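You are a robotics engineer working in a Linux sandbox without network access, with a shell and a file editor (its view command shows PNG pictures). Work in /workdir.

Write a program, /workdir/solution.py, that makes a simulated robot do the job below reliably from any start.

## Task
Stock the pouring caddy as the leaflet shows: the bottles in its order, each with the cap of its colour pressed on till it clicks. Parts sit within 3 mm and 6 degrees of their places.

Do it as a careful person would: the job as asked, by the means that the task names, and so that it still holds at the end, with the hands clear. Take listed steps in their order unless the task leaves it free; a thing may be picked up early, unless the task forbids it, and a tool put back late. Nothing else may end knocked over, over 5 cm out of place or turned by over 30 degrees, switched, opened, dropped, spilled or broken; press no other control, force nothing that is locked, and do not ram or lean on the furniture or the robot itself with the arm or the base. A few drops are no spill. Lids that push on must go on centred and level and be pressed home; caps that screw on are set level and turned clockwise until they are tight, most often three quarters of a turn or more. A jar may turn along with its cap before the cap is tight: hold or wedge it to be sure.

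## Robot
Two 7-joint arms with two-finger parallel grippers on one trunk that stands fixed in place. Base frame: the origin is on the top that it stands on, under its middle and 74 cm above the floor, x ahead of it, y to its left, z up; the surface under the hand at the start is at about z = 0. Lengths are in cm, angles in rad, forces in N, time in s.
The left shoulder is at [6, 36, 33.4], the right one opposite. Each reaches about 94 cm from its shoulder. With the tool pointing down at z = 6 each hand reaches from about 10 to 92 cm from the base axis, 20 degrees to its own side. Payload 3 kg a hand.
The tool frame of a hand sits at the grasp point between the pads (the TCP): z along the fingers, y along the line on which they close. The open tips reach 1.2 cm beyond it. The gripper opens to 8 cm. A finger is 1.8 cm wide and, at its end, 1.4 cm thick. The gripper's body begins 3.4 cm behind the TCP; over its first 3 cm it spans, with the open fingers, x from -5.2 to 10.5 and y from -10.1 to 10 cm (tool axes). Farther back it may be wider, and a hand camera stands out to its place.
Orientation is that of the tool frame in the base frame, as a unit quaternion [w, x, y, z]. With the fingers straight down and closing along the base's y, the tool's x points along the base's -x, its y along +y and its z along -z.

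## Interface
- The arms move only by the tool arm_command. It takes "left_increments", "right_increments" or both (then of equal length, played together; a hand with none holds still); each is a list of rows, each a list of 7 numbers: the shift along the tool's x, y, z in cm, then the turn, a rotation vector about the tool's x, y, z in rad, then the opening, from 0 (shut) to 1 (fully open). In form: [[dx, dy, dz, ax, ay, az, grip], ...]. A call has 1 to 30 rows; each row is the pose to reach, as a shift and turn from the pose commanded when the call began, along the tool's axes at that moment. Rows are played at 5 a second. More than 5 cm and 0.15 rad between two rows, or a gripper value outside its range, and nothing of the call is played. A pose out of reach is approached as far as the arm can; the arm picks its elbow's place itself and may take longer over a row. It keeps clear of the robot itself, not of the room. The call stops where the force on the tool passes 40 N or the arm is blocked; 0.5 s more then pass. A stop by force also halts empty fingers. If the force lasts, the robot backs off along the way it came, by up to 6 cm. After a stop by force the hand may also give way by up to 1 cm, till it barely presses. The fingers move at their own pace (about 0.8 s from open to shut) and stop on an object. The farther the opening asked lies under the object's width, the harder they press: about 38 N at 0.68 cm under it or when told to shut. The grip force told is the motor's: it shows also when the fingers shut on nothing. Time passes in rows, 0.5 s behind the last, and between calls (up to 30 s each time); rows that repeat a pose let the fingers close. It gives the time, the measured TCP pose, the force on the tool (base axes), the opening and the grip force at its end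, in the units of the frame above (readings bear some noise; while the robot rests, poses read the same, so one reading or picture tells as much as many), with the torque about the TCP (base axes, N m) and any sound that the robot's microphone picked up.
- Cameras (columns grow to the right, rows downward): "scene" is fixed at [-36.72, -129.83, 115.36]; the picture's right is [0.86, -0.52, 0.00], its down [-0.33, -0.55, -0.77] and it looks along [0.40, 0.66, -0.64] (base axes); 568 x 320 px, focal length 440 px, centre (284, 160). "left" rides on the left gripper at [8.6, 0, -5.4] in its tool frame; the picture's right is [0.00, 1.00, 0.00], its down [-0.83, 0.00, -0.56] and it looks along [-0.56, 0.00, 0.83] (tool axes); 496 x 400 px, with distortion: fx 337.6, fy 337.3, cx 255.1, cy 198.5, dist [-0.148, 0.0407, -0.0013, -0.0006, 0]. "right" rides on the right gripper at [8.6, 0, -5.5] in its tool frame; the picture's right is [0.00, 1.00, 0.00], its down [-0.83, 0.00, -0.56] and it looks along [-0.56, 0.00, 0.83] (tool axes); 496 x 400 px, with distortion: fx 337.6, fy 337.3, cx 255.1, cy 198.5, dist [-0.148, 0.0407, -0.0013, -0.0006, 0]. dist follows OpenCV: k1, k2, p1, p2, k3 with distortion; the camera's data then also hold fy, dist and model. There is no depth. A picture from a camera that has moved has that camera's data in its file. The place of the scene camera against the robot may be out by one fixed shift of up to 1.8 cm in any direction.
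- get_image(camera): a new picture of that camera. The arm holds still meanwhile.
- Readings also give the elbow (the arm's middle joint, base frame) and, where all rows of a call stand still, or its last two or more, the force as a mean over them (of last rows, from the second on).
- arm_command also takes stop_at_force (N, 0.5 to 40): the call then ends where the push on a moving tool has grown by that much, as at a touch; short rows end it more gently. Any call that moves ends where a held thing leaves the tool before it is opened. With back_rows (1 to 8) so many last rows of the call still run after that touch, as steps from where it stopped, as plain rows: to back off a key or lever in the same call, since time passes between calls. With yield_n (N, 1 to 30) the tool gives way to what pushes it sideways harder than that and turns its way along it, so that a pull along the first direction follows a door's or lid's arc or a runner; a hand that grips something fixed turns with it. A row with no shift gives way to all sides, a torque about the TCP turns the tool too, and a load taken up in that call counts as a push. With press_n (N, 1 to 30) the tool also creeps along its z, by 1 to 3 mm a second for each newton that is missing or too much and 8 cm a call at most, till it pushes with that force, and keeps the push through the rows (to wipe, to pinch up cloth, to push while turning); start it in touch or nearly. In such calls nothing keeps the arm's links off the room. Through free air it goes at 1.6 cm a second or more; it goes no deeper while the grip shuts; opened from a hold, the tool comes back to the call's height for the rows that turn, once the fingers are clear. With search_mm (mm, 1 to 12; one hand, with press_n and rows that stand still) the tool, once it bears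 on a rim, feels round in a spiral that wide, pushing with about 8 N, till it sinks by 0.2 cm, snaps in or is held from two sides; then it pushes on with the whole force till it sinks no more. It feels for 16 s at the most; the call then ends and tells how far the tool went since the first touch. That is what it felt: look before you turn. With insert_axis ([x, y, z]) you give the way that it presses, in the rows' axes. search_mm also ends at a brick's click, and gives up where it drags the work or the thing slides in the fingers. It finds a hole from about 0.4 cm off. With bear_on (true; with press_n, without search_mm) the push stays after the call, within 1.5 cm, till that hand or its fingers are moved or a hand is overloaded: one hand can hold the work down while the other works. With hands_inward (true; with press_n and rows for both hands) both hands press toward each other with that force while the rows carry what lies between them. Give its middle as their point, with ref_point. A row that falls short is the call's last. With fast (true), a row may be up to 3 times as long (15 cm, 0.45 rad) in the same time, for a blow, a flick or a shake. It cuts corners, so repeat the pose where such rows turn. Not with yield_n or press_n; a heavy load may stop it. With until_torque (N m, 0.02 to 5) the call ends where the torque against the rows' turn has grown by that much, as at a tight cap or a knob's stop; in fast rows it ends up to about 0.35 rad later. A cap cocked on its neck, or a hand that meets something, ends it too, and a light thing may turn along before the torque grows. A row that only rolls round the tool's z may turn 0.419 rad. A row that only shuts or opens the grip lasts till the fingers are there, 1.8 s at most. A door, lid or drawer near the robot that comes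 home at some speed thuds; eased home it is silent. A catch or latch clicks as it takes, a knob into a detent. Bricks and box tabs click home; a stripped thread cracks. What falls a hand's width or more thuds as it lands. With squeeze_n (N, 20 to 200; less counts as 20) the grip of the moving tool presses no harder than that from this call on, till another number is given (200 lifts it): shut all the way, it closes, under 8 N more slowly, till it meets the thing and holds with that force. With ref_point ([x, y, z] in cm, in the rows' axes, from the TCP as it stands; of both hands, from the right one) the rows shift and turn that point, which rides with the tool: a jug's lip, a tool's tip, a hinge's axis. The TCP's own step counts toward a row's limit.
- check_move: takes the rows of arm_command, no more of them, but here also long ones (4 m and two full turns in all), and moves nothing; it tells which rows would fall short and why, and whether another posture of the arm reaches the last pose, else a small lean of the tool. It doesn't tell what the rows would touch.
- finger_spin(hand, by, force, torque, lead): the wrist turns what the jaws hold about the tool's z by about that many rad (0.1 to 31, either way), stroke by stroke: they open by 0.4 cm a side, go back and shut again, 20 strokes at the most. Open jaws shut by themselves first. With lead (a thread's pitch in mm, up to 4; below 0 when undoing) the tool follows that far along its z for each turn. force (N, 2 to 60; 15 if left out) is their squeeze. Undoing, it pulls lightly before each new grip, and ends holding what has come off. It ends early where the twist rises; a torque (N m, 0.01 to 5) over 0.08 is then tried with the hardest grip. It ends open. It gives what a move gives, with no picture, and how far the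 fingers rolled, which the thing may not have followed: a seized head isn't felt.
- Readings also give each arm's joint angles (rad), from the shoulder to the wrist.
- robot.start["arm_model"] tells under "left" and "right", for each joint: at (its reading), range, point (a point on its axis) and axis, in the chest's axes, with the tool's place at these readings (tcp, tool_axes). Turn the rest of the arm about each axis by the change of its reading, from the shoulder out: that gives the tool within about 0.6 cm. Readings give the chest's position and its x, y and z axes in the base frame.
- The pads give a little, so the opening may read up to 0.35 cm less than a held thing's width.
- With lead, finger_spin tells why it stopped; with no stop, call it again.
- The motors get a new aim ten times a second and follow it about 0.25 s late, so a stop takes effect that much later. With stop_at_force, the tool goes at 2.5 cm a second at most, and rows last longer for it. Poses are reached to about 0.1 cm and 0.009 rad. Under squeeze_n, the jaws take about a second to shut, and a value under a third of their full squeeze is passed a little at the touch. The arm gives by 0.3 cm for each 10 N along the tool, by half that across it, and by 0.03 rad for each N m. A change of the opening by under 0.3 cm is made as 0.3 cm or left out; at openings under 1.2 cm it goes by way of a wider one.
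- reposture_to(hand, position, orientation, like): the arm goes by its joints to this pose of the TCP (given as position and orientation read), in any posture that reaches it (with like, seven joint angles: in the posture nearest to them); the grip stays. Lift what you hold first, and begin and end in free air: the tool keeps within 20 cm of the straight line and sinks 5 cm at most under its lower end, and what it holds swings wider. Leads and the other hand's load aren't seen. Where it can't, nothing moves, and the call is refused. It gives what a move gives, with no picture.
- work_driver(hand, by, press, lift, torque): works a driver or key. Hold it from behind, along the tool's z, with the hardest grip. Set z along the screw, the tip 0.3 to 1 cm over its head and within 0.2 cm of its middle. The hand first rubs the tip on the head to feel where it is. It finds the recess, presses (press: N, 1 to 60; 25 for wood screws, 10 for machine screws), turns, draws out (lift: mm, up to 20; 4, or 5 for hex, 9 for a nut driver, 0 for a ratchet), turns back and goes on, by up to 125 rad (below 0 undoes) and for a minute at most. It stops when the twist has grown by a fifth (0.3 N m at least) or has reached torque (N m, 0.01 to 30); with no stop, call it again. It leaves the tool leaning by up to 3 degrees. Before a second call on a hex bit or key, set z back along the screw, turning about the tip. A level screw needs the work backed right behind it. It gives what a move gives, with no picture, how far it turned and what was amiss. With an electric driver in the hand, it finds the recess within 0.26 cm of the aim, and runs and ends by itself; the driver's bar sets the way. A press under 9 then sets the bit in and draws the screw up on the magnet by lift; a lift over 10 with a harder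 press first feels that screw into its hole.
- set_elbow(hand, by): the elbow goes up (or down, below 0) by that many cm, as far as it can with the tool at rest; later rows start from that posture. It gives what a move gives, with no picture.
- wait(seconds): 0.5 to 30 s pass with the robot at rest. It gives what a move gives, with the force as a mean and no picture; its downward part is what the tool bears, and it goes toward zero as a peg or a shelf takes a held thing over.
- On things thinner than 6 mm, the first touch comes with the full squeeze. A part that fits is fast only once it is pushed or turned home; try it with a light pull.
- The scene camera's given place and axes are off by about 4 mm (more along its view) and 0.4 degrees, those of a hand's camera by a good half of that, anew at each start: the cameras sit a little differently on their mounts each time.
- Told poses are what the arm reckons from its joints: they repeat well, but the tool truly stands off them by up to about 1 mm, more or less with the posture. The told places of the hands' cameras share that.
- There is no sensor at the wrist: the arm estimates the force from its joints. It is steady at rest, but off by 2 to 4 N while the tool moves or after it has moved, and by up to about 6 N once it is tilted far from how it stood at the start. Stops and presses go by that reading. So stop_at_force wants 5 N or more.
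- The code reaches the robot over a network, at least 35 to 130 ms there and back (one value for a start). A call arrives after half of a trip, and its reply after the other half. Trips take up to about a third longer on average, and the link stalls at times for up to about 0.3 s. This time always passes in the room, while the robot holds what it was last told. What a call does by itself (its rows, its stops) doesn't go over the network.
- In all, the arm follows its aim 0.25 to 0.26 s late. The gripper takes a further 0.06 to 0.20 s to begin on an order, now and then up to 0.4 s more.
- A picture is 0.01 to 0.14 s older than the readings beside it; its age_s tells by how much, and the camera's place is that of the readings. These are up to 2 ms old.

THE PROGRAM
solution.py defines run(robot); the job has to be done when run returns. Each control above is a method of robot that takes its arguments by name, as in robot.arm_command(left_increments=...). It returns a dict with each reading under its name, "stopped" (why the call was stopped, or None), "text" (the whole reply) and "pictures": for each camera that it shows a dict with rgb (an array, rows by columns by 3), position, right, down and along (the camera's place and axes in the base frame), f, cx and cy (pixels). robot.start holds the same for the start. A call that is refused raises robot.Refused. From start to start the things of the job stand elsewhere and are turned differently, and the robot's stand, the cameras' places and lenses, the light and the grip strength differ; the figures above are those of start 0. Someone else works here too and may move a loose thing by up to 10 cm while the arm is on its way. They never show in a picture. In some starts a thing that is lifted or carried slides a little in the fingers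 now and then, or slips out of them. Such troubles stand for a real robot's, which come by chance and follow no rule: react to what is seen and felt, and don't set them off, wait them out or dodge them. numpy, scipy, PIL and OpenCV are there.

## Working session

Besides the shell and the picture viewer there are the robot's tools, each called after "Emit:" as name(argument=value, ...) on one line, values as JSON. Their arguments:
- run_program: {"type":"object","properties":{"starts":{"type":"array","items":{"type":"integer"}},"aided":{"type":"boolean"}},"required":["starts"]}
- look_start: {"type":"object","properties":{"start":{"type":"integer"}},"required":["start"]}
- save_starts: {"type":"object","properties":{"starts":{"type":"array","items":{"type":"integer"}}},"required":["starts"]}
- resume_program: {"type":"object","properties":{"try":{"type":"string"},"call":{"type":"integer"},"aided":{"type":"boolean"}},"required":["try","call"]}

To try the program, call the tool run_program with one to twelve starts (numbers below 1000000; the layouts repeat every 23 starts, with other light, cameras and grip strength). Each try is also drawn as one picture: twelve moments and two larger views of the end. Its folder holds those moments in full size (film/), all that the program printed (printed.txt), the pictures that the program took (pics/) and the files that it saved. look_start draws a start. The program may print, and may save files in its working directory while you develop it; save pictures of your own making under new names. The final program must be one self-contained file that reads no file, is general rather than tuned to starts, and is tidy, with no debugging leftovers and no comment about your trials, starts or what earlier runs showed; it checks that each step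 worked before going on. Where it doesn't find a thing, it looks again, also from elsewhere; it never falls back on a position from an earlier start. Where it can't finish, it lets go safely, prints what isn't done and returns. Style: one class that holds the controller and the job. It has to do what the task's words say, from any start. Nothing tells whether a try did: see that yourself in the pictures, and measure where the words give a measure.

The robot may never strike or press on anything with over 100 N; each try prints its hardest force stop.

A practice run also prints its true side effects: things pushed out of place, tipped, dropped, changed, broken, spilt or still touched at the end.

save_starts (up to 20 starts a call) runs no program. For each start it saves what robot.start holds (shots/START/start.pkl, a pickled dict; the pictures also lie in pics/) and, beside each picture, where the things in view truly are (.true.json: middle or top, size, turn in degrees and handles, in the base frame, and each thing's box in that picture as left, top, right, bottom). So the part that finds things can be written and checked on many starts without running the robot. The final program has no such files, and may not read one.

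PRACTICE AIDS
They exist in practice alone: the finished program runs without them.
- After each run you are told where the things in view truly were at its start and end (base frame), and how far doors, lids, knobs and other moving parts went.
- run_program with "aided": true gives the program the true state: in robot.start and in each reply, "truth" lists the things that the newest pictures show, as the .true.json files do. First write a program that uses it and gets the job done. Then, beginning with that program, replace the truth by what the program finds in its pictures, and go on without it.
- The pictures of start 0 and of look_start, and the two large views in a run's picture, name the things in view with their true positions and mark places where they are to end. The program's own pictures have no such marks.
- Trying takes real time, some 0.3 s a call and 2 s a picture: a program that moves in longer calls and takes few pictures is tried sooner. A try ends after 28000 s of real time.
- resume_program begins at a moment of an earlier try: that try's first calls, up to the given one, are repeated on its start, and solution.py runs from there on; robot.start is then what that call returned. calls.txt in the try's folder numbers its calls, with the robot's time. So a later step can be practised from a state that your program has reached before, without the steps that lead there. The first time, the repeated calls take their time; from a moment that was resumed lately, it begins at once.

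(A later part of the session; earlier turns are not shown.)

```bash
cd /workdir && cat src/40* src/50*
```

```text
# ------------------------------------------------------------------------------------ vision

# A tone is (log red/green, log blue/green, log brightness), taken against the table's own tone.
WOOD = np.array([0.17, -0.29, 5.1])
# Glossy things mirror the table, so each colour lies on a ray from it: the ray's end, where on it
# the colour sets in, and its range of brightness.
COLOURS = {
    "green": ((-0.43, -0.20), 0.35, (-2, 2)), "red": ((0.78, 0.18), 0.30, (-2, 2)),
    "yellow": ((-0.03, -0.75), 0.35, (-0.9, 2)), "purple": ((0.08, 0.82), 0.45, (-2, 2)),
    "orange": ((0.12, -0.30), 0.45, (-0.9, 2)), "blue": ((-0.52, 0.58), 0.55, (-2, 2)),
    "pink": ((0.36, 0.52), 0.45, (-2, 2)), "sky": ((-0.38, 0.43), 0.68, (-2, 2)),
    "teal": ((-0.64, 0.21), 0.40, (-2, 2)), "white": ((-0.15, 0.24), 0.55, (-0.6, 2)),
    "black": ((-0.14, 0.30), 0.55, (-3, -0.5)), "brown": ((0.02, 0.17), 0.40, (-3, -0.2))}
MUTED = ("white", "black", "brown")
# Woods lie in a patch round a tone instead.
WOODS = {"wood": ((0, 0), 0.12, -0.9), "birch": ((0.06, -0.05), 0.13, -1.2)}
CELL = 0.4  # Side of a cell in maps of the table.
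CLEAR_AHEAD, CLEAR_ASIDE = 49, 102  # Where nothing has been seen, furniture is assumed from this far on.
TRUST = 0.35  # What edges count without the colour, for a thing that is expected there.
Fit = namedtuple("Fit", "score pose")


def tones_of(rgb):
    logs = np.log(rgb + 10)
    return np.stack([logs[..., 0] - logs[..., 1], logs[..., 2] - logs[..., 1], logs.mean(-1)], axis=-1)


def ramp(values, middle, width):
    return np.clip((values - middle) / width + 0.5, 0, 1)


def likeness(tones, colour):
    """How much tones are like a colour, from 0 to 1."""
    if colour in WOODS:
        middle, width, darkest = WOODS[colour]
        return ramp(-norm(tones[..., :2] - middle), -width, 0.06) * ramp(tones[..., 2], darkest, 0.3)
    end, onset, (darkest, lightest) = COLOURS[colour]
    length = np.hypot(*end)
    along = (tones[..., 0] * end[0] + tones[..., 1] * end[1]) / length
    aside = (tones[..., 0] * end[1] - tones[..., 1] * end[0]) / length
    like = ramp(along / length, onset, 0.25) * ramp(0.06 + 0.17 * along - np.abs(aside), 0, 0.08)
    if colour in MUTED:
        like *= ramp(-along, -length - 0.14, 0.08)
    return like * ramp(tones[..., 2], darkest, 0.2) * ramp(-tones[..., 2], -lightest, 0.2)


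@dataclass(eq=False)
class Picture:
    """A hand camera's picture, with the tool's pose and the parts of the robot that may hide things."""
    data: dict
    hand: str
    tool: np.ndarray
    mount: np.ndarray
    robot: list
    wood: np.ndarray = field(default_factory=WOOD.copy)

    @property
    def eye(self):
        return (self.tool @ self.mount)[:3, 3]

    @cached_property
    def rgb(self):
        return cv2.GaussianBlur(np.asarray(self.data["rgb"], np.float32), (0, 0), 0.6)

    def project(self, points):
        x, y, depth = carry(inverse(self.tool @ self.mount), points).T
        x, y = (np.clip(value / np.maximum(depth, 1e-3), -3, 3) for value in (x, y))
        k1, k2, p1, p2, k3 = self.data["dist"]
        r2 = x * x + y * y
        gain = 1 + r2 * (k1 + r2 * (k2 + r2 * k3)) + 2 * (p1 * y + p2 * x)
        return np.c_[(x * gain + p2 * r2) * self.data["f"] + self.data["cx"], (y * gain + p1 * r2) * self.data["fy"] + self.data["cy"]]

    def shows(self, points, solids=()):
        """Which points are in the frame and not hidden by the robot or by the solids."""
        pixels = self.project(points)
        shown = ((pixels > 3) & (pixels < np.array(np.shape(self.data["rgb"])[1::-1]) - 4)).all(1)
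        for hiders, grow in ((self.robot, 0.15), (solids, -0.07)):
            if len(hiders) and shown.any():
                shown[shown] = ~Solids(hiders).hide(self.eye, points[shown], grow)
        return shown

    def sample(self, pixels):
        flat = pixels.reshape(-1, 2).astype(np.float32)
        rows = np.resize(flat, (len(flat) // 512 + 1, 512, 2))
        values = cv2.remap(self.rgb, rows, None, cv2.INTER_LINEAR, borderMode=cv2.BORDER_REPLICATE)
        return values.reshape(-1, 3)[:len(flat)].reshape(*pixels.shape[:-1], 3)

    def tones(self, points):
        return tones_of(self.sample(self.project(points))) - self.wood

    def balance(self, solids):
        """Measures the table's tone in this picture's light."""
        points = table_grid((0, self.eye[1] - 40), (46, self.eye[1] + 40), 1.0).reshape(-1, 3)
        tones = tones_of(self.sample(self.project(points[self.shows(points, solids)])))
        for width in (0.16, 0.12, 0.08):
            near = tones[norm(tones[:, :2] - self.wood[:2]) < width]
            if len(near) > 60:
                self.wood = np.median(near[near[:, 2] > np.percentile(near[:, 2], 80) - 0.35], axis=0)


def table_grid(low, high, cell=CELL):
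    return np.stack(np.meshgrid(np.arange(low[0], high[0], cell), np.arange(low[1], high[1], cell), 0.0, indexing="ij"), -1)[:, :, 0]


def outline(picture, thing, solids):
    """Where the thing's edges should be seen: points, their outward normals in the picture, their parts."""
    eye = carry(inverse(thing.pose), [picture.eye])[0]
    pieces = []
    for index, part in enumerate(thing.shape.parts):
        ahead = unit(np.clip(eye, part.points.min(0), part.points.max(0)) - eye)
        right = unit(np.cross(ahead, (0.31, 0.53, 0.79)))
        rays = (part.points - eye) @ np.c_[right, np.cross(ahead, right), ahead]
        hull = cv2.convexHull(np.float32(1000 * rays[:, :2] / rays[:, 2:]), returnPoints=False).ravel()
        corners = part.points[np.r_[hull, hull[0]]]
        sides = np.diff(corners, axis=0)
        run = np.r_[0, np.cumsum(norm(np.cross(sides, unit(corners[:-1] + sides / 2 - eye))))]
        step = max(3 * norm(part.points.mean(0) - eye) / picture.data["f"], run[-1] / 130)
        places = np.interp(np.arange(step / 2, run[-1], step), run, np.arange(len(run)))
        side = places.astype(int)
        pieces.append((corners[side] + sides[side] * (places - side)[:, None], unit(sides[side]), np.full(len(side), index)))
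    points, tangents, parts = (np.concatenate(column) for column in zip(*pieces))
    points, tangents = carry(thing.pose, points), tangents @ thing.pose[:3, :3].T
    shown = picture.shows(points, list(solids) + thing.solids)
    points, tangents = points[shown], tangents[shown]
    along = unit(picture.project(points + 0.01 * tangents) - picture.project(points))
    return points, np.c_[along[:, 1], -along[:, 0]], parts[shown]


def edge_profiles(picture, thing, points, normals, parts, span):
    """Along each normal, pixel by pixel: how much the picture has the wanted edge, and its exact offset."""
    offsets = np.arange(-span - 5, span + 6)
    pixels = picture.project(points)[:, None] + offsets[:, None] * normals[:, None]
    sideways = np.c_[-normals[:, 1], normals[:, 0]][:, None]
    rgb = sum(picture.sample(pixels + step * sideways) for step in (-1.3, 0, 1.3)) / 3
    change = np.gradient(rgb, axis=1)
    slope = norm(change)
    before, here, after = slope[:, 4:-6], slope[:, 5:-5], slope[:, 6:-4]
    strength = here / (rgb[:, 5:-5].mean(-1) + 40)
    scores = strength ** 2 / (strength ** 2 + 0.04 ** 2) * (0.8 + 0.2 * np.tanh(strength / 0.2)) * (here >= before) * (here > after)
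    for index, part in enumerate(thing.shape.parts):
        own = parts == index
        if part.light:
            scores[own] *= np.where(change[own, 5:-5].sum(-1) * part.light < 0, 1, 0.2)
        if part.colour:
            like = likeness(tones_of(rgb[own]) - picture.wood, thing.colour if part.colour == "own" else part.colour)
            inside, outside = np.maximum(like[:, 1:-9], like[:, 3:-7]), like[:, 8:-2]
            scores[own] *= (0.3 + 0.7 * inside) * (1 - 0.7 * outside)
    return scores, offsets[5:-5] + 0.5 * (before - after) / np.minimum(before - 2 * here + after, -1e-6)


def fit(thing, pictures, solids, spread, axes=np.eye(4)):
    """The pose in which the thing's edges match the pictures best, and how well, from 0 to 1.

    spread tells how far the present pose may be off: shifts along and turns about the axes,
    which pass through the thing's middle unless they are given with an origin of their own.
    """
    pivot = axes if axes[:3, 3].any() else shift(*thing.middle) @ axes
    spread, start, moved = np.array(spread, float), thing.pose, np.zeros(6)
    for first in (True, False, False):
        thing = replace(thing, pose=pivot @ motion(moved * spread) @ inverse(pivot) @ start)
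        nudges = [pivot @ motion(step) @ inverse(pivot) for step in 1e-3 * np.diag(spread)]
        seen = [(picture, *outline(picture, thing, solids)) for picture in pictures if picture.shows(thing.probes).any()]
        seen = [view for view in seen if len(view[1]) > 10]
        if not seen:
            return Fit(0.0, start)
        jacobian = np.vstack([np.transpose([((picture.project(carry(nudge, points)) - picture.project(points)) * normals).sum(1) * 1e3
                                            for nudge in nudges]) for picture, points, normals, _ in seen])
        span = int(np.clip(2.5 * norm(jacobian).max(), 5, 40)) if first else 5
        scores, offsets = (np.vstack(column) for column in zip(*(edge_profiles(view[0], thing, *view[1:], span) for view in seen)))
        rows, step = np.arange(len(scores)), np.zeros(6)
        if first:
            guesses = np.random.default_rng(0).normal(size=(1200, 6)) * np.linspace(0, 1.5, 1200)[:, None] * (spread > 0)
            blurred = ndimage.grey_dilation(scores, structure=-0.9 / (1 + span / 4) * np.abs(np.arange(-span // 3, span // 3 + 1))[None])
            columns = np.clip(np.rint(guesses @ jacobian.T).astype(int) + span, 0, 2 * span)
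            step = guesses[np.argmax(blurred[rows, columns].mean(1) - 0.004 * norm(guesses) ** 2)]
        for width in (2.5, 2.0, 1.5, 1.2, 1.0):
            pull = scores * np.exp(-0.5 * ((offsets - (jacobian @ step)[:, None]) / width) ** 2)
            weights, targets = pull.max(1), offsets[rows, pull.argmax(1)]
            weighted = jacobian.T * weights / 1.5 ** 2
            step = np.linalg.solve(weighted @ jacobian + np.eye(6), weighted @ targets - moved)
        moved = moved + step
    return Fit(weights.sum() / (len(weights) + 5), pivot @ motion(moved * spread) @ inverse(pivot) @ start)


def sight(thing, pictures, solids, spread, axes=np.eye(4), trust=0.0):
    """Like fit, with a score that also counts how well the thing's colour fills its outline, or else only by the share trust."""
    found = fit(thing, pictures, solids, spread, axes)
    probes = carry(found.pose, thing.shape.probes)
    fill = np.concatenate([likeness(picture.tones(probes), thing.colour)[picture.shows(probes, solids)] for picture in pictures])
    return found._replace(score=found.score * (trust + (1 - trust) * fill.sum() / (len(fill) + 1)))


def clearest(expected, *others):
    """The expected sighting, unless another is clearly better."""
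    best = max(others, key=lambda sighting: sighting.score)
    return best if best.score > 1.25 * expected.score + 0.02 else expected


def sliding(thing, reach):
    """The spread of a thing that may have slid and turned on a level surface."""
    is_round = thing.shape.spins == ROUND and abs(thing.pose[2, 2]) > 0.9
    return reach, reach, 0, 0, 0, 0 if is_round else reach / (0.4 + 0.6 * thing.shape.radius)


def colour_map(pictures, colour, grid, height, solids):
    """How like the colour the pictures show the grid's points, raised to a height; nan where none shows them."""
    points, coarse = grid + height * UP, grid[::2, ::2] + height * UP
    total, seen = np.zeros((2, *grid.shape[:2]), np.float32)
    for picture in pictures:
        shown = picture.shows(coarse.reshape(-1, 3), solids).reshape(coarse.shape[:2]).repeat(2, 0).repeat(2, 1)
        shown = shown[:grid.shape[0], :grid.shape[1]]
        if shown.any():
            total[shown] += likeness(picture.tones(points[shown]), colour)
            seen += shown
    return total / np.where(seen, seen, np.nan)


def best_footprints(votes, grid, corners, angles, count):
    """The poses on the grid in which a footprint has most votes inside it and fewest around it."""
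    size = int(norm(corners[:, :2]).max() / CELL) + 4
    scores = []
    for angle in angles:
        cells = carry(turn("z", angle), corners)[:, 1::-1] / CELL + size
        inside = cv2.fillConvexPoly(np.zeros((2 * size + 1,) * 2, np.float32), cv2.convexHull(np.int32(cells * 16)), 1, shift=4)
        ring = cv2.dilate(inside, np.ones((7, 7))) - cv2.dilate(inside, np.ones((3, 3)))
        scores.append(cv2.filter2D(np.nan_to_num(votes), -1, inside / inside.sum() - ring / ring.sum(), borderType=cv2.BORDER_CONSTANT))
    best, angle = np.max(scores, axis=0), np.take(angles, np.argmax(scores, axis=0))
    peaks = np.argwhere((best == ndimage.maximum_filter(best, 9)) & (best > max(0.08, 0.4 * best.max())))
    return [shift(*grid[i, j]) @ turn("z", angle[i, j]) for i, j in sorted(peaks.tolist(), key=lambda peak: -best[tuple(peak)])[:count]]


def likely_poses(thing, rest, pictures, grid, solids, count):
    """The poses of that rest in which the pictures have the thing's colour."""
    corners = carry(rest, thing.shape.points)
    votes = colour_map(pictures, thing.colour, grid, corners[:, 2].min() + min(np.ptp(corners[:, 2]) / 2, 4), solids)
    steps = 1 if thing.shape.spins == ROUND and abs(rest[2, 2]) > 0.9 else int(6 + thing.shape.radius)
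    flips = around(1 if thing.shape.spins > 1 and rest[2, 2] > 0.9 or thing.shape is CAP else 2)
    return [pose @ turn("z", flip) @ rest for pose in best_footprints(votes, grid, corners, around(steps) / 2, count) for flip in flips]


def bore_depth(picture, cap, end, solids):
    """How much darker the middle of a cap's end is than its rim; None if the picture does not show that end."""
    ring = lathe((0.65, end))
    points = carry(cap.pose, np.vstack([ring, lathe((0.2, end))]))
    outward = cap.pose[:3, 2] * np.sign(end - cap.shape.middle[2])
    if unit(picture.eye - points.mean(0)) @ outward < 0.35 or not picture.shows(points, solids).all():
        return None
    brightness = picture.tones(points)[:, 2]
    return np.percentile(brightness[:len(ring)], 30) - np.median(brightness[len(ring):])


def sides(right, left):
    """Solids for what may stand beside the stretch of table that has been seen."""
    return [box((CLEAR_AHEAD, left, 0), (200, 200, 200)), box((-100, max(left + 15, CLEAR_ASIDE), 0), (200, 200, 200)),
            box((CLEAR_AHEAD, -200, 0), (200, right, 200)), box((-100, -200, 0), (200, min(right - 15, -CLEAR_ASIDE), 200))]


def chart_table(pictures, grid, solids):
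    """From where the table's wood shows: its free cells, and solids for the walls and for strange things."""
    wood = colour_map(pictures, "wood", grid, 0, [solid._replace(pad=1.5) for solid in solids])
    speck = cv2.getStructuringElement(cv2.MORPH_ELLIPSE, (9, 9))
    low, high = np.percentile(grid[ndimage.binary_opening(wood > 0.5, speck)], (0.05, 99.95), axis=0)
    table = ((grid >= low) & (grid <= high)).all(-1)
    labels, count = ndimage.label(ndimage.binary_opening(table & (wood < 0.5), speck))
    room = [box((high[0], -200, 0), (200, 200, 200)), *sides(low[1], high[1])]
    for label in range(1, count + 1):
        middle, size, degrees = cv2.minAreaRect(np.float32(grid[labels == label][:, :2]))
        if (labels == label).sum() * CELL ** 2 > 15:
            room.append(Solid(shift(*middle, 3) @ turn("z", np.radians(degrees)), np.array([*size, 6]) / 2, False, 0.7))
    return table & np.isfinite(wood) & (labels == 0), room


# ------------------------------------------------------------------------ controller and job

CRUISE = 13.5  # Height above which hands and loads cross the table.
ATTEMPTS, PASSES = 10, 3
# Until the room has been seen, the arms keep out of the far part of the table and from beside it.
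UNSEEN_ROOM = [box((64, -200, 0), (200, 200, 200)), box((CLEAR_AHEAD, -200, 0), (200, 200, 30)), *sides(-44, 44)]
# A way to bring a hand down on a thing in that pose: from which posture, with the other arm in which,
# and the direction from which it makes the last stretch.
Reach = namedtuple("Reach", "cost hand grip pose posture park lift")
Load = namedtuple("Load", "thing hand grip")


class Setback(Exception):
    """A step did not work."""


class CaddyStocker:
    """Drives the robot and does the job."""

    def __init__(self, robot):
        self.robot = robot
        self.reading = dict(robot.start)
        self.rng = np.random.default_rng(0)
        self.opening = dict.fromkeys(HANDS, FULL_GAP)
        self.mount = {hand: CAMERA.copy() for hand in HANDS}
        self.wood = dict.fromkeys(HANDS, WOOD)
        self.pad_views = {hand: [] for hand in HANDS}
        self.shunned = {hand: [] for hand in HANDS}
        self.caddy, self.rack, self.leaflet = Thing(CADDY, "brown"), Thing(RACK, "wood"), Thing(LEAFLET, "white")
        self.stock = stock_list(self.caddy)
        self.things = [self.caddy, self.rack, self.leaflet, *self.stock]
        self.way_out = {}
        self.last_seen = {}
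        self.done = set()
        self.room_solids = UNSEEN_ROOM
        self.grid = self.free = None
        self.load = None
        self.misses = 0
        self.heard = ""
        self.faint = set()
        self.given_up = set()

    # ---- talking to the robot

    def call(self, control, **arguments):
        """Runs a control and returns why it was stopped, if it was."""
        try:
            reply = getattr(self.robot, control)(**arguments)
        except self.robot.Refused as refusal:
            raise Setback(f"{control} was refused: {refusal}") from refusal
        self.reading.update(reply)
        self.heard += reply.get("heard") or ""
        return reply["stopped"]

    def read(self, hand, name):
        return np.array(self.reading[f"{hand}_{name}"], float)

    def tool(self, hand):
        pose = shift(*self.read(hand, "position"))
        pose[:3, :3] = Rotation.from_quat(np.roll(self.read(hand, "orientation"), -1)).as_matrix()
        return pose

    def posture(self, hand):
        return self.read(hand, "joint angles")

    def play(self, hand, steps, **options):
        rows = [[*map(float, step), self.opening[hand] / FULL_GAP] for step in steps]
        return self.call("arm_command", **{f"{hand}_increments": rows}, **options)

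    def glide(self, hand, *goals, stride=3.0, start=None, **options):
        """Moves the tool along straight lines through the goals, by at most stride for each row; tells why it did not arrive.

        The moves count from where the tool is, or from start: where it would be if nothing pressed on it.
        """
        rows, start = [np.zeros(6)], self.tool(hand) if start is None else start
        for goal in goals:
            way = six_of(inverse(start) @ goal) - rows[-1]
            count = int(max(norm(way[:3]) / stride, norm(way[3:]) / min(0.1, stride / 5))) + 1
            rows += list(rows[-1] + np.linspace(0, way, min(count, 30 // len(goals)) + 1)[1:])
        stopped = self.play(hand, rows[1:], **options)
        miss = six_of(inverse(goals[-1]) @ self.tool(hand))
        return stopped or (norm(miss[:3]) > 0.45 or norm(miss[3:]) > 0.04) and f"the {hand} arm falls short"

    def approach(self, hand, *goals, **options):
        """Like glide, but not to arrive is a setback, after which the arm shuns that posture."""
        if stopped := self.glide(hand, *goals, **options):
            self.shunned[hand].append(self.posture(hand))
            raise Setback(stopped)

    def set_fingers(self, hand, opening, **options):
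        self.opening[hand] = float(np.clip(opening, 0, FULL_GAP))
        self.play(hand, [np.zeros(6)], **options)

    # ---- planning motions

    def solids(self, *without):
        return [solid for thing in self.things if thing.pose is not None and thing not in without for solid in thing.solids]

    def scene(self, hand, other, level, *without):
        """The solids and the zones that an arm must keep clear of, with the other in that posture and the table at that level."""
        arm = arm_solids(OTHER[hand], other)
        return (Solids(TRUNK + arm + self.room_solids + self.solids(*without) + [floor_at(level)]),
                Solids(FOOT_ZONES + [solid._replace(pad=solid.pad + BERTH) for solid in arm]))

    def spheres(self, hand):
        """The hand, with its load."""
        spheres = hand_spheres(self.opening[hand])
        return with_load(spheres, self.load.thing, self.load.grip) if self.load and self.load.hand == hand else spheres

    def is_at(self, hand, posture):
        return np.abs(self.posture(hand) - posture).max() < 0.2

    def parks(self, hand):
        """Where the arm can wait, the nearest first."""
        return sorted(PARKS, key=lambda park: norm(park - self.posture(hand)))

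    def effort(self, hand, postures):
        """The cost of going to each posture; high close to the other arm and where the robot would not go before."""
        costs = posture_cost(postures, self.posture(hand)) + 0.5 * (not self.is_at(OTHER[hand], self.parks(OTHER[hand])[0]))
        palms = carry(link_frames(hand, postures)[:, 8], [(0, 0, -9)])[:, 0]
        costs += 3 * ramp(-norm((palms - ARM_FOOT[OTHER[hand]][:3, 3])[:, :2]), -22, 8)
        return costs + sum(4 * (np.abs(postures - shunned).max(1) < 0.4) for shunned in self.shunned[hand])

    def route(self, hand, goal):
        """Postures from the present one to the goal between which the arm can swing freely, high over the table."""
        start, spheres = self.posture(hand), self.spheres(hand)
        scenes = self.scene(hand, self.posture(OTHER[hand]), 0), [Solids([floor_at(CRUISE - 1.5)])]
        vias = (start + self.rng.uniform(size=(600, 1)) * (goal - start)
                + self.rng.normal(size=(600, 7)) * np.linspace(0.15, 0.9, 600)[:, None] * (1, 1, 0.6, 1, 0.6, 0.7, 1))
        end_room = [arm_room(hand, np.array([start, goal]), spheres, *scene) for scene in scenes]

        def passable(a, b):
            path = np.linspace(a, b, int(np.abs(b - a).max() / 0.035) + 2)
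            away = np.abs(path[:, None] - (start, goal)).max(2)
            wanted = [np.minimum(1.5, (room - slack + 4 * away).min(1)) for room, slack in zip(end_room, (0.1, 1.0))]
            return all((arm_room(hand, path[first::5], spheres, *scene) >= least[first::5]).all()
                       for first in (2, 4, 0, 1, 3) if first < len(path) for scene, least in zip(scenes, wanted))

        if passable(start, goal):
            return [start, goal]
        vias = vias[limit_room(vias).min(1) > 0.1]
        nodes = np.vstack([goal, vias[np.min([arm_room(hand, vias, spheres, *scene) for scene in scenes], axis=0) > 2.5][:150]])
        to_goal = norm(nodes - goal) + 0.5 * (np.arange(len(nodes)) > 0)
        queue, reached = [(0.0, 0.0, -1, ())], set()
        for _ in range(2500):
            if not queue:
                break
            _, length, node, trail = heapq.heappop(queue)
            points = [start] + [nodes[index] for index in trail]
            if node in reached or trail and not passable(*points[-2:]):
                continue
            if node == 0:
                return points
            reached.add(node)
            lengths = length + norm(nodes - points[-1]) + 0.5
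            for index, total in enumerate(lengths):
                heapq.heappush(queue, (total + 3 * to_goal[index], total, index, trail + (index,)))
        raise Setback(f"no free way for the {hand} arm")

    def stray(self, hand, posture):
        """How far the arm's links are from where they are in that posture."""
        frames = link_frames(hand, np.array([posture, self.posture(hand)]))
        return norm(frames[0, :, :3, 3] - frames[1, :, :3, 3])[[4, 5, 8]].max()

    def reposture(self, hand, posture):
        """Goes to a posture by the joints or, where the robot refuses that, by leading the tool along the same way."""
        pose, start = tool_at(hand, posture), self.posture(hand)
        try:
            stopped = self.call("reposture_to", hand=hand, position=pose[:3, 3].tolist(), like=posture.tolist(),
                                orientation=np.roll(Rotation.from_matrix(pose[:3, :3]).as_quat(), 1).tolist())
        except Setback:
            for via in np.linspace(start, posture, int(np.abs(posture - start).max() / 0.3) + 2)[1:]:
                if stopped := self.glide(hand, tool_at(hand, via)) or self.stray(hand, via) > 8 and "the arm strays from its way":
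                    break
        if stopped:
            raise Setback(stopped)

    def swing(self, hand, goal):
        points = self.route(hand, goal)
            for posture in np.linspace(a, b, int(np.abs(b - a)[:6].max() / 0.9) + 2)[1:]:
                self.reposture(hand, posture)
        if self.stray(hand, goal) > 2.5:
            self.reposture(hand, goal)
        if self.stray(hand, goal) > 6 or norm((self.tool(hand) - tool_at(hand, goal))[:3, 3]) > 1:
            raise Setback(f"the {hand} arm has not reached its posture")

    def park(self, hand, posture):
        for _ in range(3):
            with suppress(Setback):
                if not self.is_at(hand, posture):
                    self.swing(hand, posture)
        if not self.is_at(hand, posture):
            raise Setback(f"the {hand} arm cannot get out of the way")

    def travel(self, hand, goal, park):
        """Parks the other arm and brings this one to a posture."""
        self.park(OTHER[hand], park)
        try:
            self.swing(hand, goal)
        except Setback:
            self.shunned[hand].append(goal)
            raise

    def come_down(self, hand, goal, lift, distance):
        """Brings a hand to that distance from the goal, in the direction of lift, and notes the way back."""
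        hover = shift(*distance * lift) @ goal
        self.way_out.setdefault(hand, (lift, hover[2, 3], self.tool(hand)[:3, 3]))
        self.approach(hand, hover, stride=1.5)

    def rise(self, hand):
        """Takes a hand back the way it came down."""
        if hand in self.way_out:
            (lift, level, start), tool = self.way_out.pop(hand), self.tool(hand)
            self.glide(hand, shift(*max(level - tool[2, 3], 0) * lift / lift[2]) @ tool, shift(*start - tool[:3, 3]) @ tool, stride=1.2)
```

```bash
cd /workdir && cat src/60*
```

```text
    # ---- seeing

    def calibrate(self, hand, data):
        """Measures how the camera sits on its hand, from where it shows the open pads."""
        self.pad_views[hand].append(Picture(data, hand, np.eye(4), CAMERA, []))
        found = fit(Thing(PADS, "black", np.eye(4)), self.pad_views[hand], [], (0.14, 0.14, 0.3, 0.0015, 0.0015, 0.0015), CAMERA)
        if found.score > 0.5:
            self.mount[hand][:] = inverse(found.pose) @ CAMERA

    def picture(self, hand):
        self.call("wait", seconds=0.5)
        data = self.robot.get_image(camera=hand)["pictures"][hand]
        tool, gap = self.tool(hand), self.read(hand, "finger_gap")
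        if gap > FULL_GAP - 0.05 and len(self.pad_views[hand]) < 5:
            self.calibrate(hand, data)
        arms = arm_solids(OTHER[hand], self.posture(OTHER[hand])) + arm_solids(hand, self.posture(hand), False)[:12]
        picture = Picture(data, hand, tool, self.mount[hand], finger_solids(tool, gap) + TRUNK + arms, self.wood[hand])
        picture.balance(self.solids())
        self.wood[hand] = picture.wood
        return picture

    def look(self, points, distance, slants, headings=around(12), without=(), earlier=()):
        """A picture from the place that shows most of the points, away from where the earlier ones were taken."""
        eyes = np.array([shift(*points.mean(0)) @ turn("z", angle) @ turn("y", -slant) @ shift(z=distance)
                         for slant in slants for angle in headings]) @ DOWN @ turn("z", np.pi / 2)
        tools, solids = eyes @ inverse(CAMERA), self.solids(*without)
        shown = np.array([replace(self.pad_views["left"][0], tool=tool, robot=TRUNK + finger_solids(tool, FULL_GAP))
                         .shows(points, solids).mean() for tool in tools])
        view_costs = 8 * (1 - shown) + sum(4 * np.exp(-3 * norm(eyes[:, :3, 3] - old.eye) / distance) for old in earlier)
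        for _ in range(4):
            options = []
            for hand in [self.load.hand] if self.load else HANDS:
                postures, index = solve_postures(hand, tools, 33)
                costs = self.effort(hand, postures) + view_costs[index]
                scene = self.scene(hand, self.parks(OTHER[hand])[0], CRUISE - 1.5)
                for batch in np.array_split(np.argsort(costs), len(costs) // 150 + 1) if len(costs) else ():
                    free = batch[arm_room(hand, postures[batch], self.spheres(hand), *scene) > 1.5]
                    if len(free):
                        options.append((costs[free[0]], hand, postures[free[0]]))
                        break
            if options:
                _, hand, posture = min(options)
                with suppress(Setback):
                    self.travel(hand, posture, self.parks(OTHER[hand])[0])
                    return self.picture(hand)
        raise Setback("no place to look from")

    def overview(self, places, distance, earlier=()):
        """Pictures of the table around each of the places that can be looked at."""
        pictures = []
        for place in places:
            points = table_grid(np.subtract(place, 0.4 * distance), np.add(place, 0.45 * distance), 0.1 * distance).reshape(-1, 3)
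            with suppress(Setback):
                pictures.append(self.look(points, distance, (0, 0.25, 0.5), earlier=earlier))
        return pictures

    def move(self, thing, pose):
        """Notes a thing's pose, or with None that it is lost or lifted; what is in or on it goes along."""
        old, thing.pose = thing.pose, pose
        if old is not None:
            self.last_seen[thing] = carry(old, [thing.shape.middle])[0]
        for rider in self.things:
            if rider.base is thing and pose is not None and rider in self.done:
                self.move(rider, rider.goal)
            elif rider.base is thing and rider.pose is not None:
                self.move(rider, None if pose is None else pose @ inverse(old) @ rider.pose)

    def spot(self, thing, pictures, grid, fallen=False):
        """Searches the pictures for a thing that lies somewhere on the grid; tells if it is there."""
        solids, sightings = self.solids(thing), []
        for level, rest in itertools.product((0,), thing.shape.rests) if fallen else [(0, thing.shape.rests[0])]:
            for pose in likely_poses(thing, shift(z=level) @ rest, pictures, grid, solids, 3):
                guess = replace(thing, pose=pose)
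                sightings.append(sight(guess, pictures, solids, sliding(guess, 0.5)))
        best = max(sightings, key=lambda sighting: sighting.score, default=None)
        if best and best.score > thing.shape.sure:
            self.move(thing, best.pose)
            thing.base = None
        return thing.pose is not None

    def spot_leaflet(self, pictures, grid):
        """Finds the leaflet's stand by the strip of table that its foot covers."""
        covered = 1 - 2 * colour_map(pictures, "wood", grid, 0, self.solids())
        poses = best_footprints(covered, grid, LEAFLET.points, np.linspace(-0.3, 0.3, 31), 1)
        self.leaflet.pose = poses[0] if poses else None

    def spot_rack(self, pictures, grid):
        """Finds the rack by its dividers, and with it all that stands in it."""
        solids, sightings = self.solids(), []
        divider = Thing(DIVIDER, "teal")
        for pose in likely_poses(divider, shift(z=0.5), pictures, grid, solids, 2):
            pose = fit(replace(divider, pose=pose), pictures, solids, (0.4, 0.4, 0, 0, 0, 0.15)).pose
            for flip, slot in itertools.product((0, np.pi), RACK_SLOTS[:2]):
                guess = replace(self.rack, pose=pose @ turn("z", flip) @ inverse(slot))
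                sightings.append(sight(guess, pictures, solids, (0.3, 0.3, 0, 0, 0, 0.06)))
        best = max(sightings, key=lambda sighting: sighting.score, default=None)
        if best and best.score > RACK.sure:
            self.rack.pose = best.pose
            for thing, slot in zip((thing for thing in self.stock if thing.shape in (DIVIDER, STIRRER)), RACK_SLOTS):
                if thing.base is self.rack or thing not in self.last_seen:
                    thing.pose, thing.base = best.pose @ slot, self.rack

    def survey(self):
        """Finds the caddy, then the leaflet, the stock and the bounds of the room."""
        pictures = []
        for place in itertools.product((27, 40, 15), (12, -15, 42, -42)):
            pictures += self.overview([place], 48)
            if pictures and self.spot(self.caddy, pictures, table_grid((0, -70), (60, 80))):
                break
        else:
            raise Setback("the caddy was not found")
        y = self.caddy.middle[1]
        self.grid = table_grid((-6, y - 70), (80, y + 70))
        places = [(x, y + side) for side, rows in zip((42, 14, -14, -42), itertools.cycle(((18, 50), (50, 18)))) for x in rows]
        pictures += self.overview(places, 46)
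        self.move(self.caddy, fit(self.caddy, pictures, [], sliding(self.caddy, 0.3)).pose)
        near = self.grid[:, 40:-30]
        self.spot_leaflet(pictures, table_grid((36, y - 40), (64, y + 40)))
        self.spot_rack(pictures, near)
        for thing in sorted(self.stock, key=lambda thing: (thing.shape is CAP, -thing.shape.sure)):
            if thing.shape not in (DIVIDER, STIRRER):
                self.spot(thing, pictures, near)
        self.free, room = chart_table(pictures, self.grid, self.solids())
        self.room_solids = room + (UNSEEN_ROOM[1:2] if self.leaflet.pose is None else [])

    def find(self, thing):
        """Looks for a lost thing: around where it was last, then all over the table, from ever new places."""
        y = self.grid[..., 1].mean()
        rounds = [([self.last_seen[thing][:2]], 36)] * 3 if thing in self.last_seen else []
        rounds += [([(x, y + side)], 40) for side in (0, -20, 20, -40, 40) for x in (12, 34, 56)]
        pictures = []
        for places, distance in rounds:
            pictures += self.overview(places, distance, pictures)
            if not pictures:
                continue
            if thing is self.rack or thing.shape in (DIVIDER, STIRRER) and thing not in self.last_seen:
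                self.spot_rack(pictures, self.grid)
            elif not (self.was_near(thing, thing.host) and self.is_near_seat(thing, pictures)
                      or thing.shape in (DIVIDER, STIRRER) and self.was_near(thing, self.rack) and self.is_racked(thing, pictures)):
                self.spot(thing, pictures, self.grid[:, 30:-20], fallen=True)
            if thing.pose is not None:
                if norm(thing.middle - self.last_seen.get(thing, np.inf)) < 0.5:
                    self.faint.add(thing)
                self.given_up.discard(thing)
                return
        raise Setback(f"the {thing} was not found")

    def find_lost(self, due):
        """Finds what has got lost, since it may be in the way; only the thing that is due must be found."""
        for thing in self.things:
            if thing.pose is None and thing not in self.done and not (self.load and self.load.thing is thing):
                if thing in (due, due.host, self.caddy):
                    self.find(thing)
                elif thing in self.last_seen and thing not in self.given_up:
                    self.given_up.add(thing)
                    with suppress(Setback):
                        self.find(thing)

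    def was_near(self, thing, holder):
        """Tells if the thing was last seen over or close by the holder."""
        return (thing in self.last_seen and holder is not None and holder.pose is not None
                and norm((self.last_seen[thing] - holder.middle)[:2]) < holder.shape.radius + 10)

    def is_racked(self, thing, pictures):
        """Tells if the pictures show the thing in a free slot of the rack, and notes its pose if so."""
        taken = [other.pose[:3, 3] for other in self.stock if other.base is self.rack and other.pose is not None]
        slots = [slot for slot in self.rack.pose @ RACK_SLOTS if all(norm(slot[:3, 3] - foot) > 2 for foot in taken)]
        best = max((self.resight(replace(thing, pose=slot, base=self.rack), pictures, self.solids()) for slot in slots), key=lambda sighting: sighting.score)
        if best.score > thing.shape.sure:
            thing.pose, thing.base = best.pose, self.rack
        return best.score > thing.shape.sure

    def is_near_seat(self, thing, pictures):
        """Tells if the pictures show the thing in its seat or stuck on its way in, and notes its pose if so."""
        solids, spin = self.solids(thing), 0.02 * (thing.shape.spins < ROUND)
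        best = clearest(sight(replace(thing, pose=thing.goal), pictures, solids, (0.06, 0.06, 0.05, 0.015, 0.015, spin)), *(
            sight(replace(thing, pose=shift(z=share * thing.shape.entry) @ thing.goal), pictures, solids, (0.12, 0.12, 0.4, 0.03, 0.03, spin))
            for share in (0.5, 1)))
        if best.score > 0.7 * thing.shape.sure:
            self.move(thing, best.pose)
            thing.base = thing.host
        return best.score > 0.7 * thing.shape.sure

    def resight(self, thing, pictures, solids):
        """Looks for a thing close to where it is taken to be: slid on the table, or leaning in the rack."""
        if thing.base is self.rack:
            return sight(thing, pictures, solids, (0.08, 0.04, 0.04, 0.025, 0.012, 0.01), thing.pose, TRUST)
        return sight(thing, pictures, solids, sliding(thing, 0.3), trust=TRUST)

    def review(self, picture, wanted=None):
        """Refits the loose things in a picture, and notices those that are gone from their places."""
        lost = []
        for thing in self.things:
            if thing.pose is None or thing is self.leaflet or thing.base and (thing is not wanted or thing.base is not self.rack):
                continue
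            solids = self.solids(thing) + (self.held().solids if self.load else [])
            shown = picture.shows(thing.probes, solids)
            if shown.mean() > (0.3 if thing is wanted else 0.7) and norm(picture.eye - thing.middle) < 40:
                found = self.resight(thing, [picture], solids)
                is_bare = likeness(picture.tones(thing.probes[shown]), "wood").mean() > 0.6
                if found.score > 0.5 * thing.shape.sure:
                    self.move(thing, found.pose)
                elif shown.mean() > 0.7 and not thing.base and thing not in self.faint and (thing is wanted or is_bare):
                    lost.append(thing)
        for thing in lost:
            self.move(thing, None)
        if lost:
            raise Setback(f"the {lost[0]} is no longer where it was")

    def face_cap(self, cap):
        """Finds out which end of a lying cap is the open one."""
        pictures, evidence = [], 0.0
        for _ in range(4):
            headings = heading(cap.pose[:3, 2]) + np.add.outer((0, np.pi), (0, -0.3, 0.3, -0.6, 0.6)).ravel()
            pictures.append(self.look(cap.probes, 27, (0.6, 0.75), headings, [cap], pictures))
            self.review(pictures[-1], cap)
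            for end, sign in ((0, 1), (2.4, -1)):
                depth = bore_depth(pictures[-1], cap, end, self.solids(cap))
                evidence += 0 if depth is None else sign * (depth - 0.15)
            if abs(evidence) > 0.1:
                break
        if evidence < 0:
            cap.pose = cap.pose @ shift(z=2.4) @ turn("x", np.pi)
```

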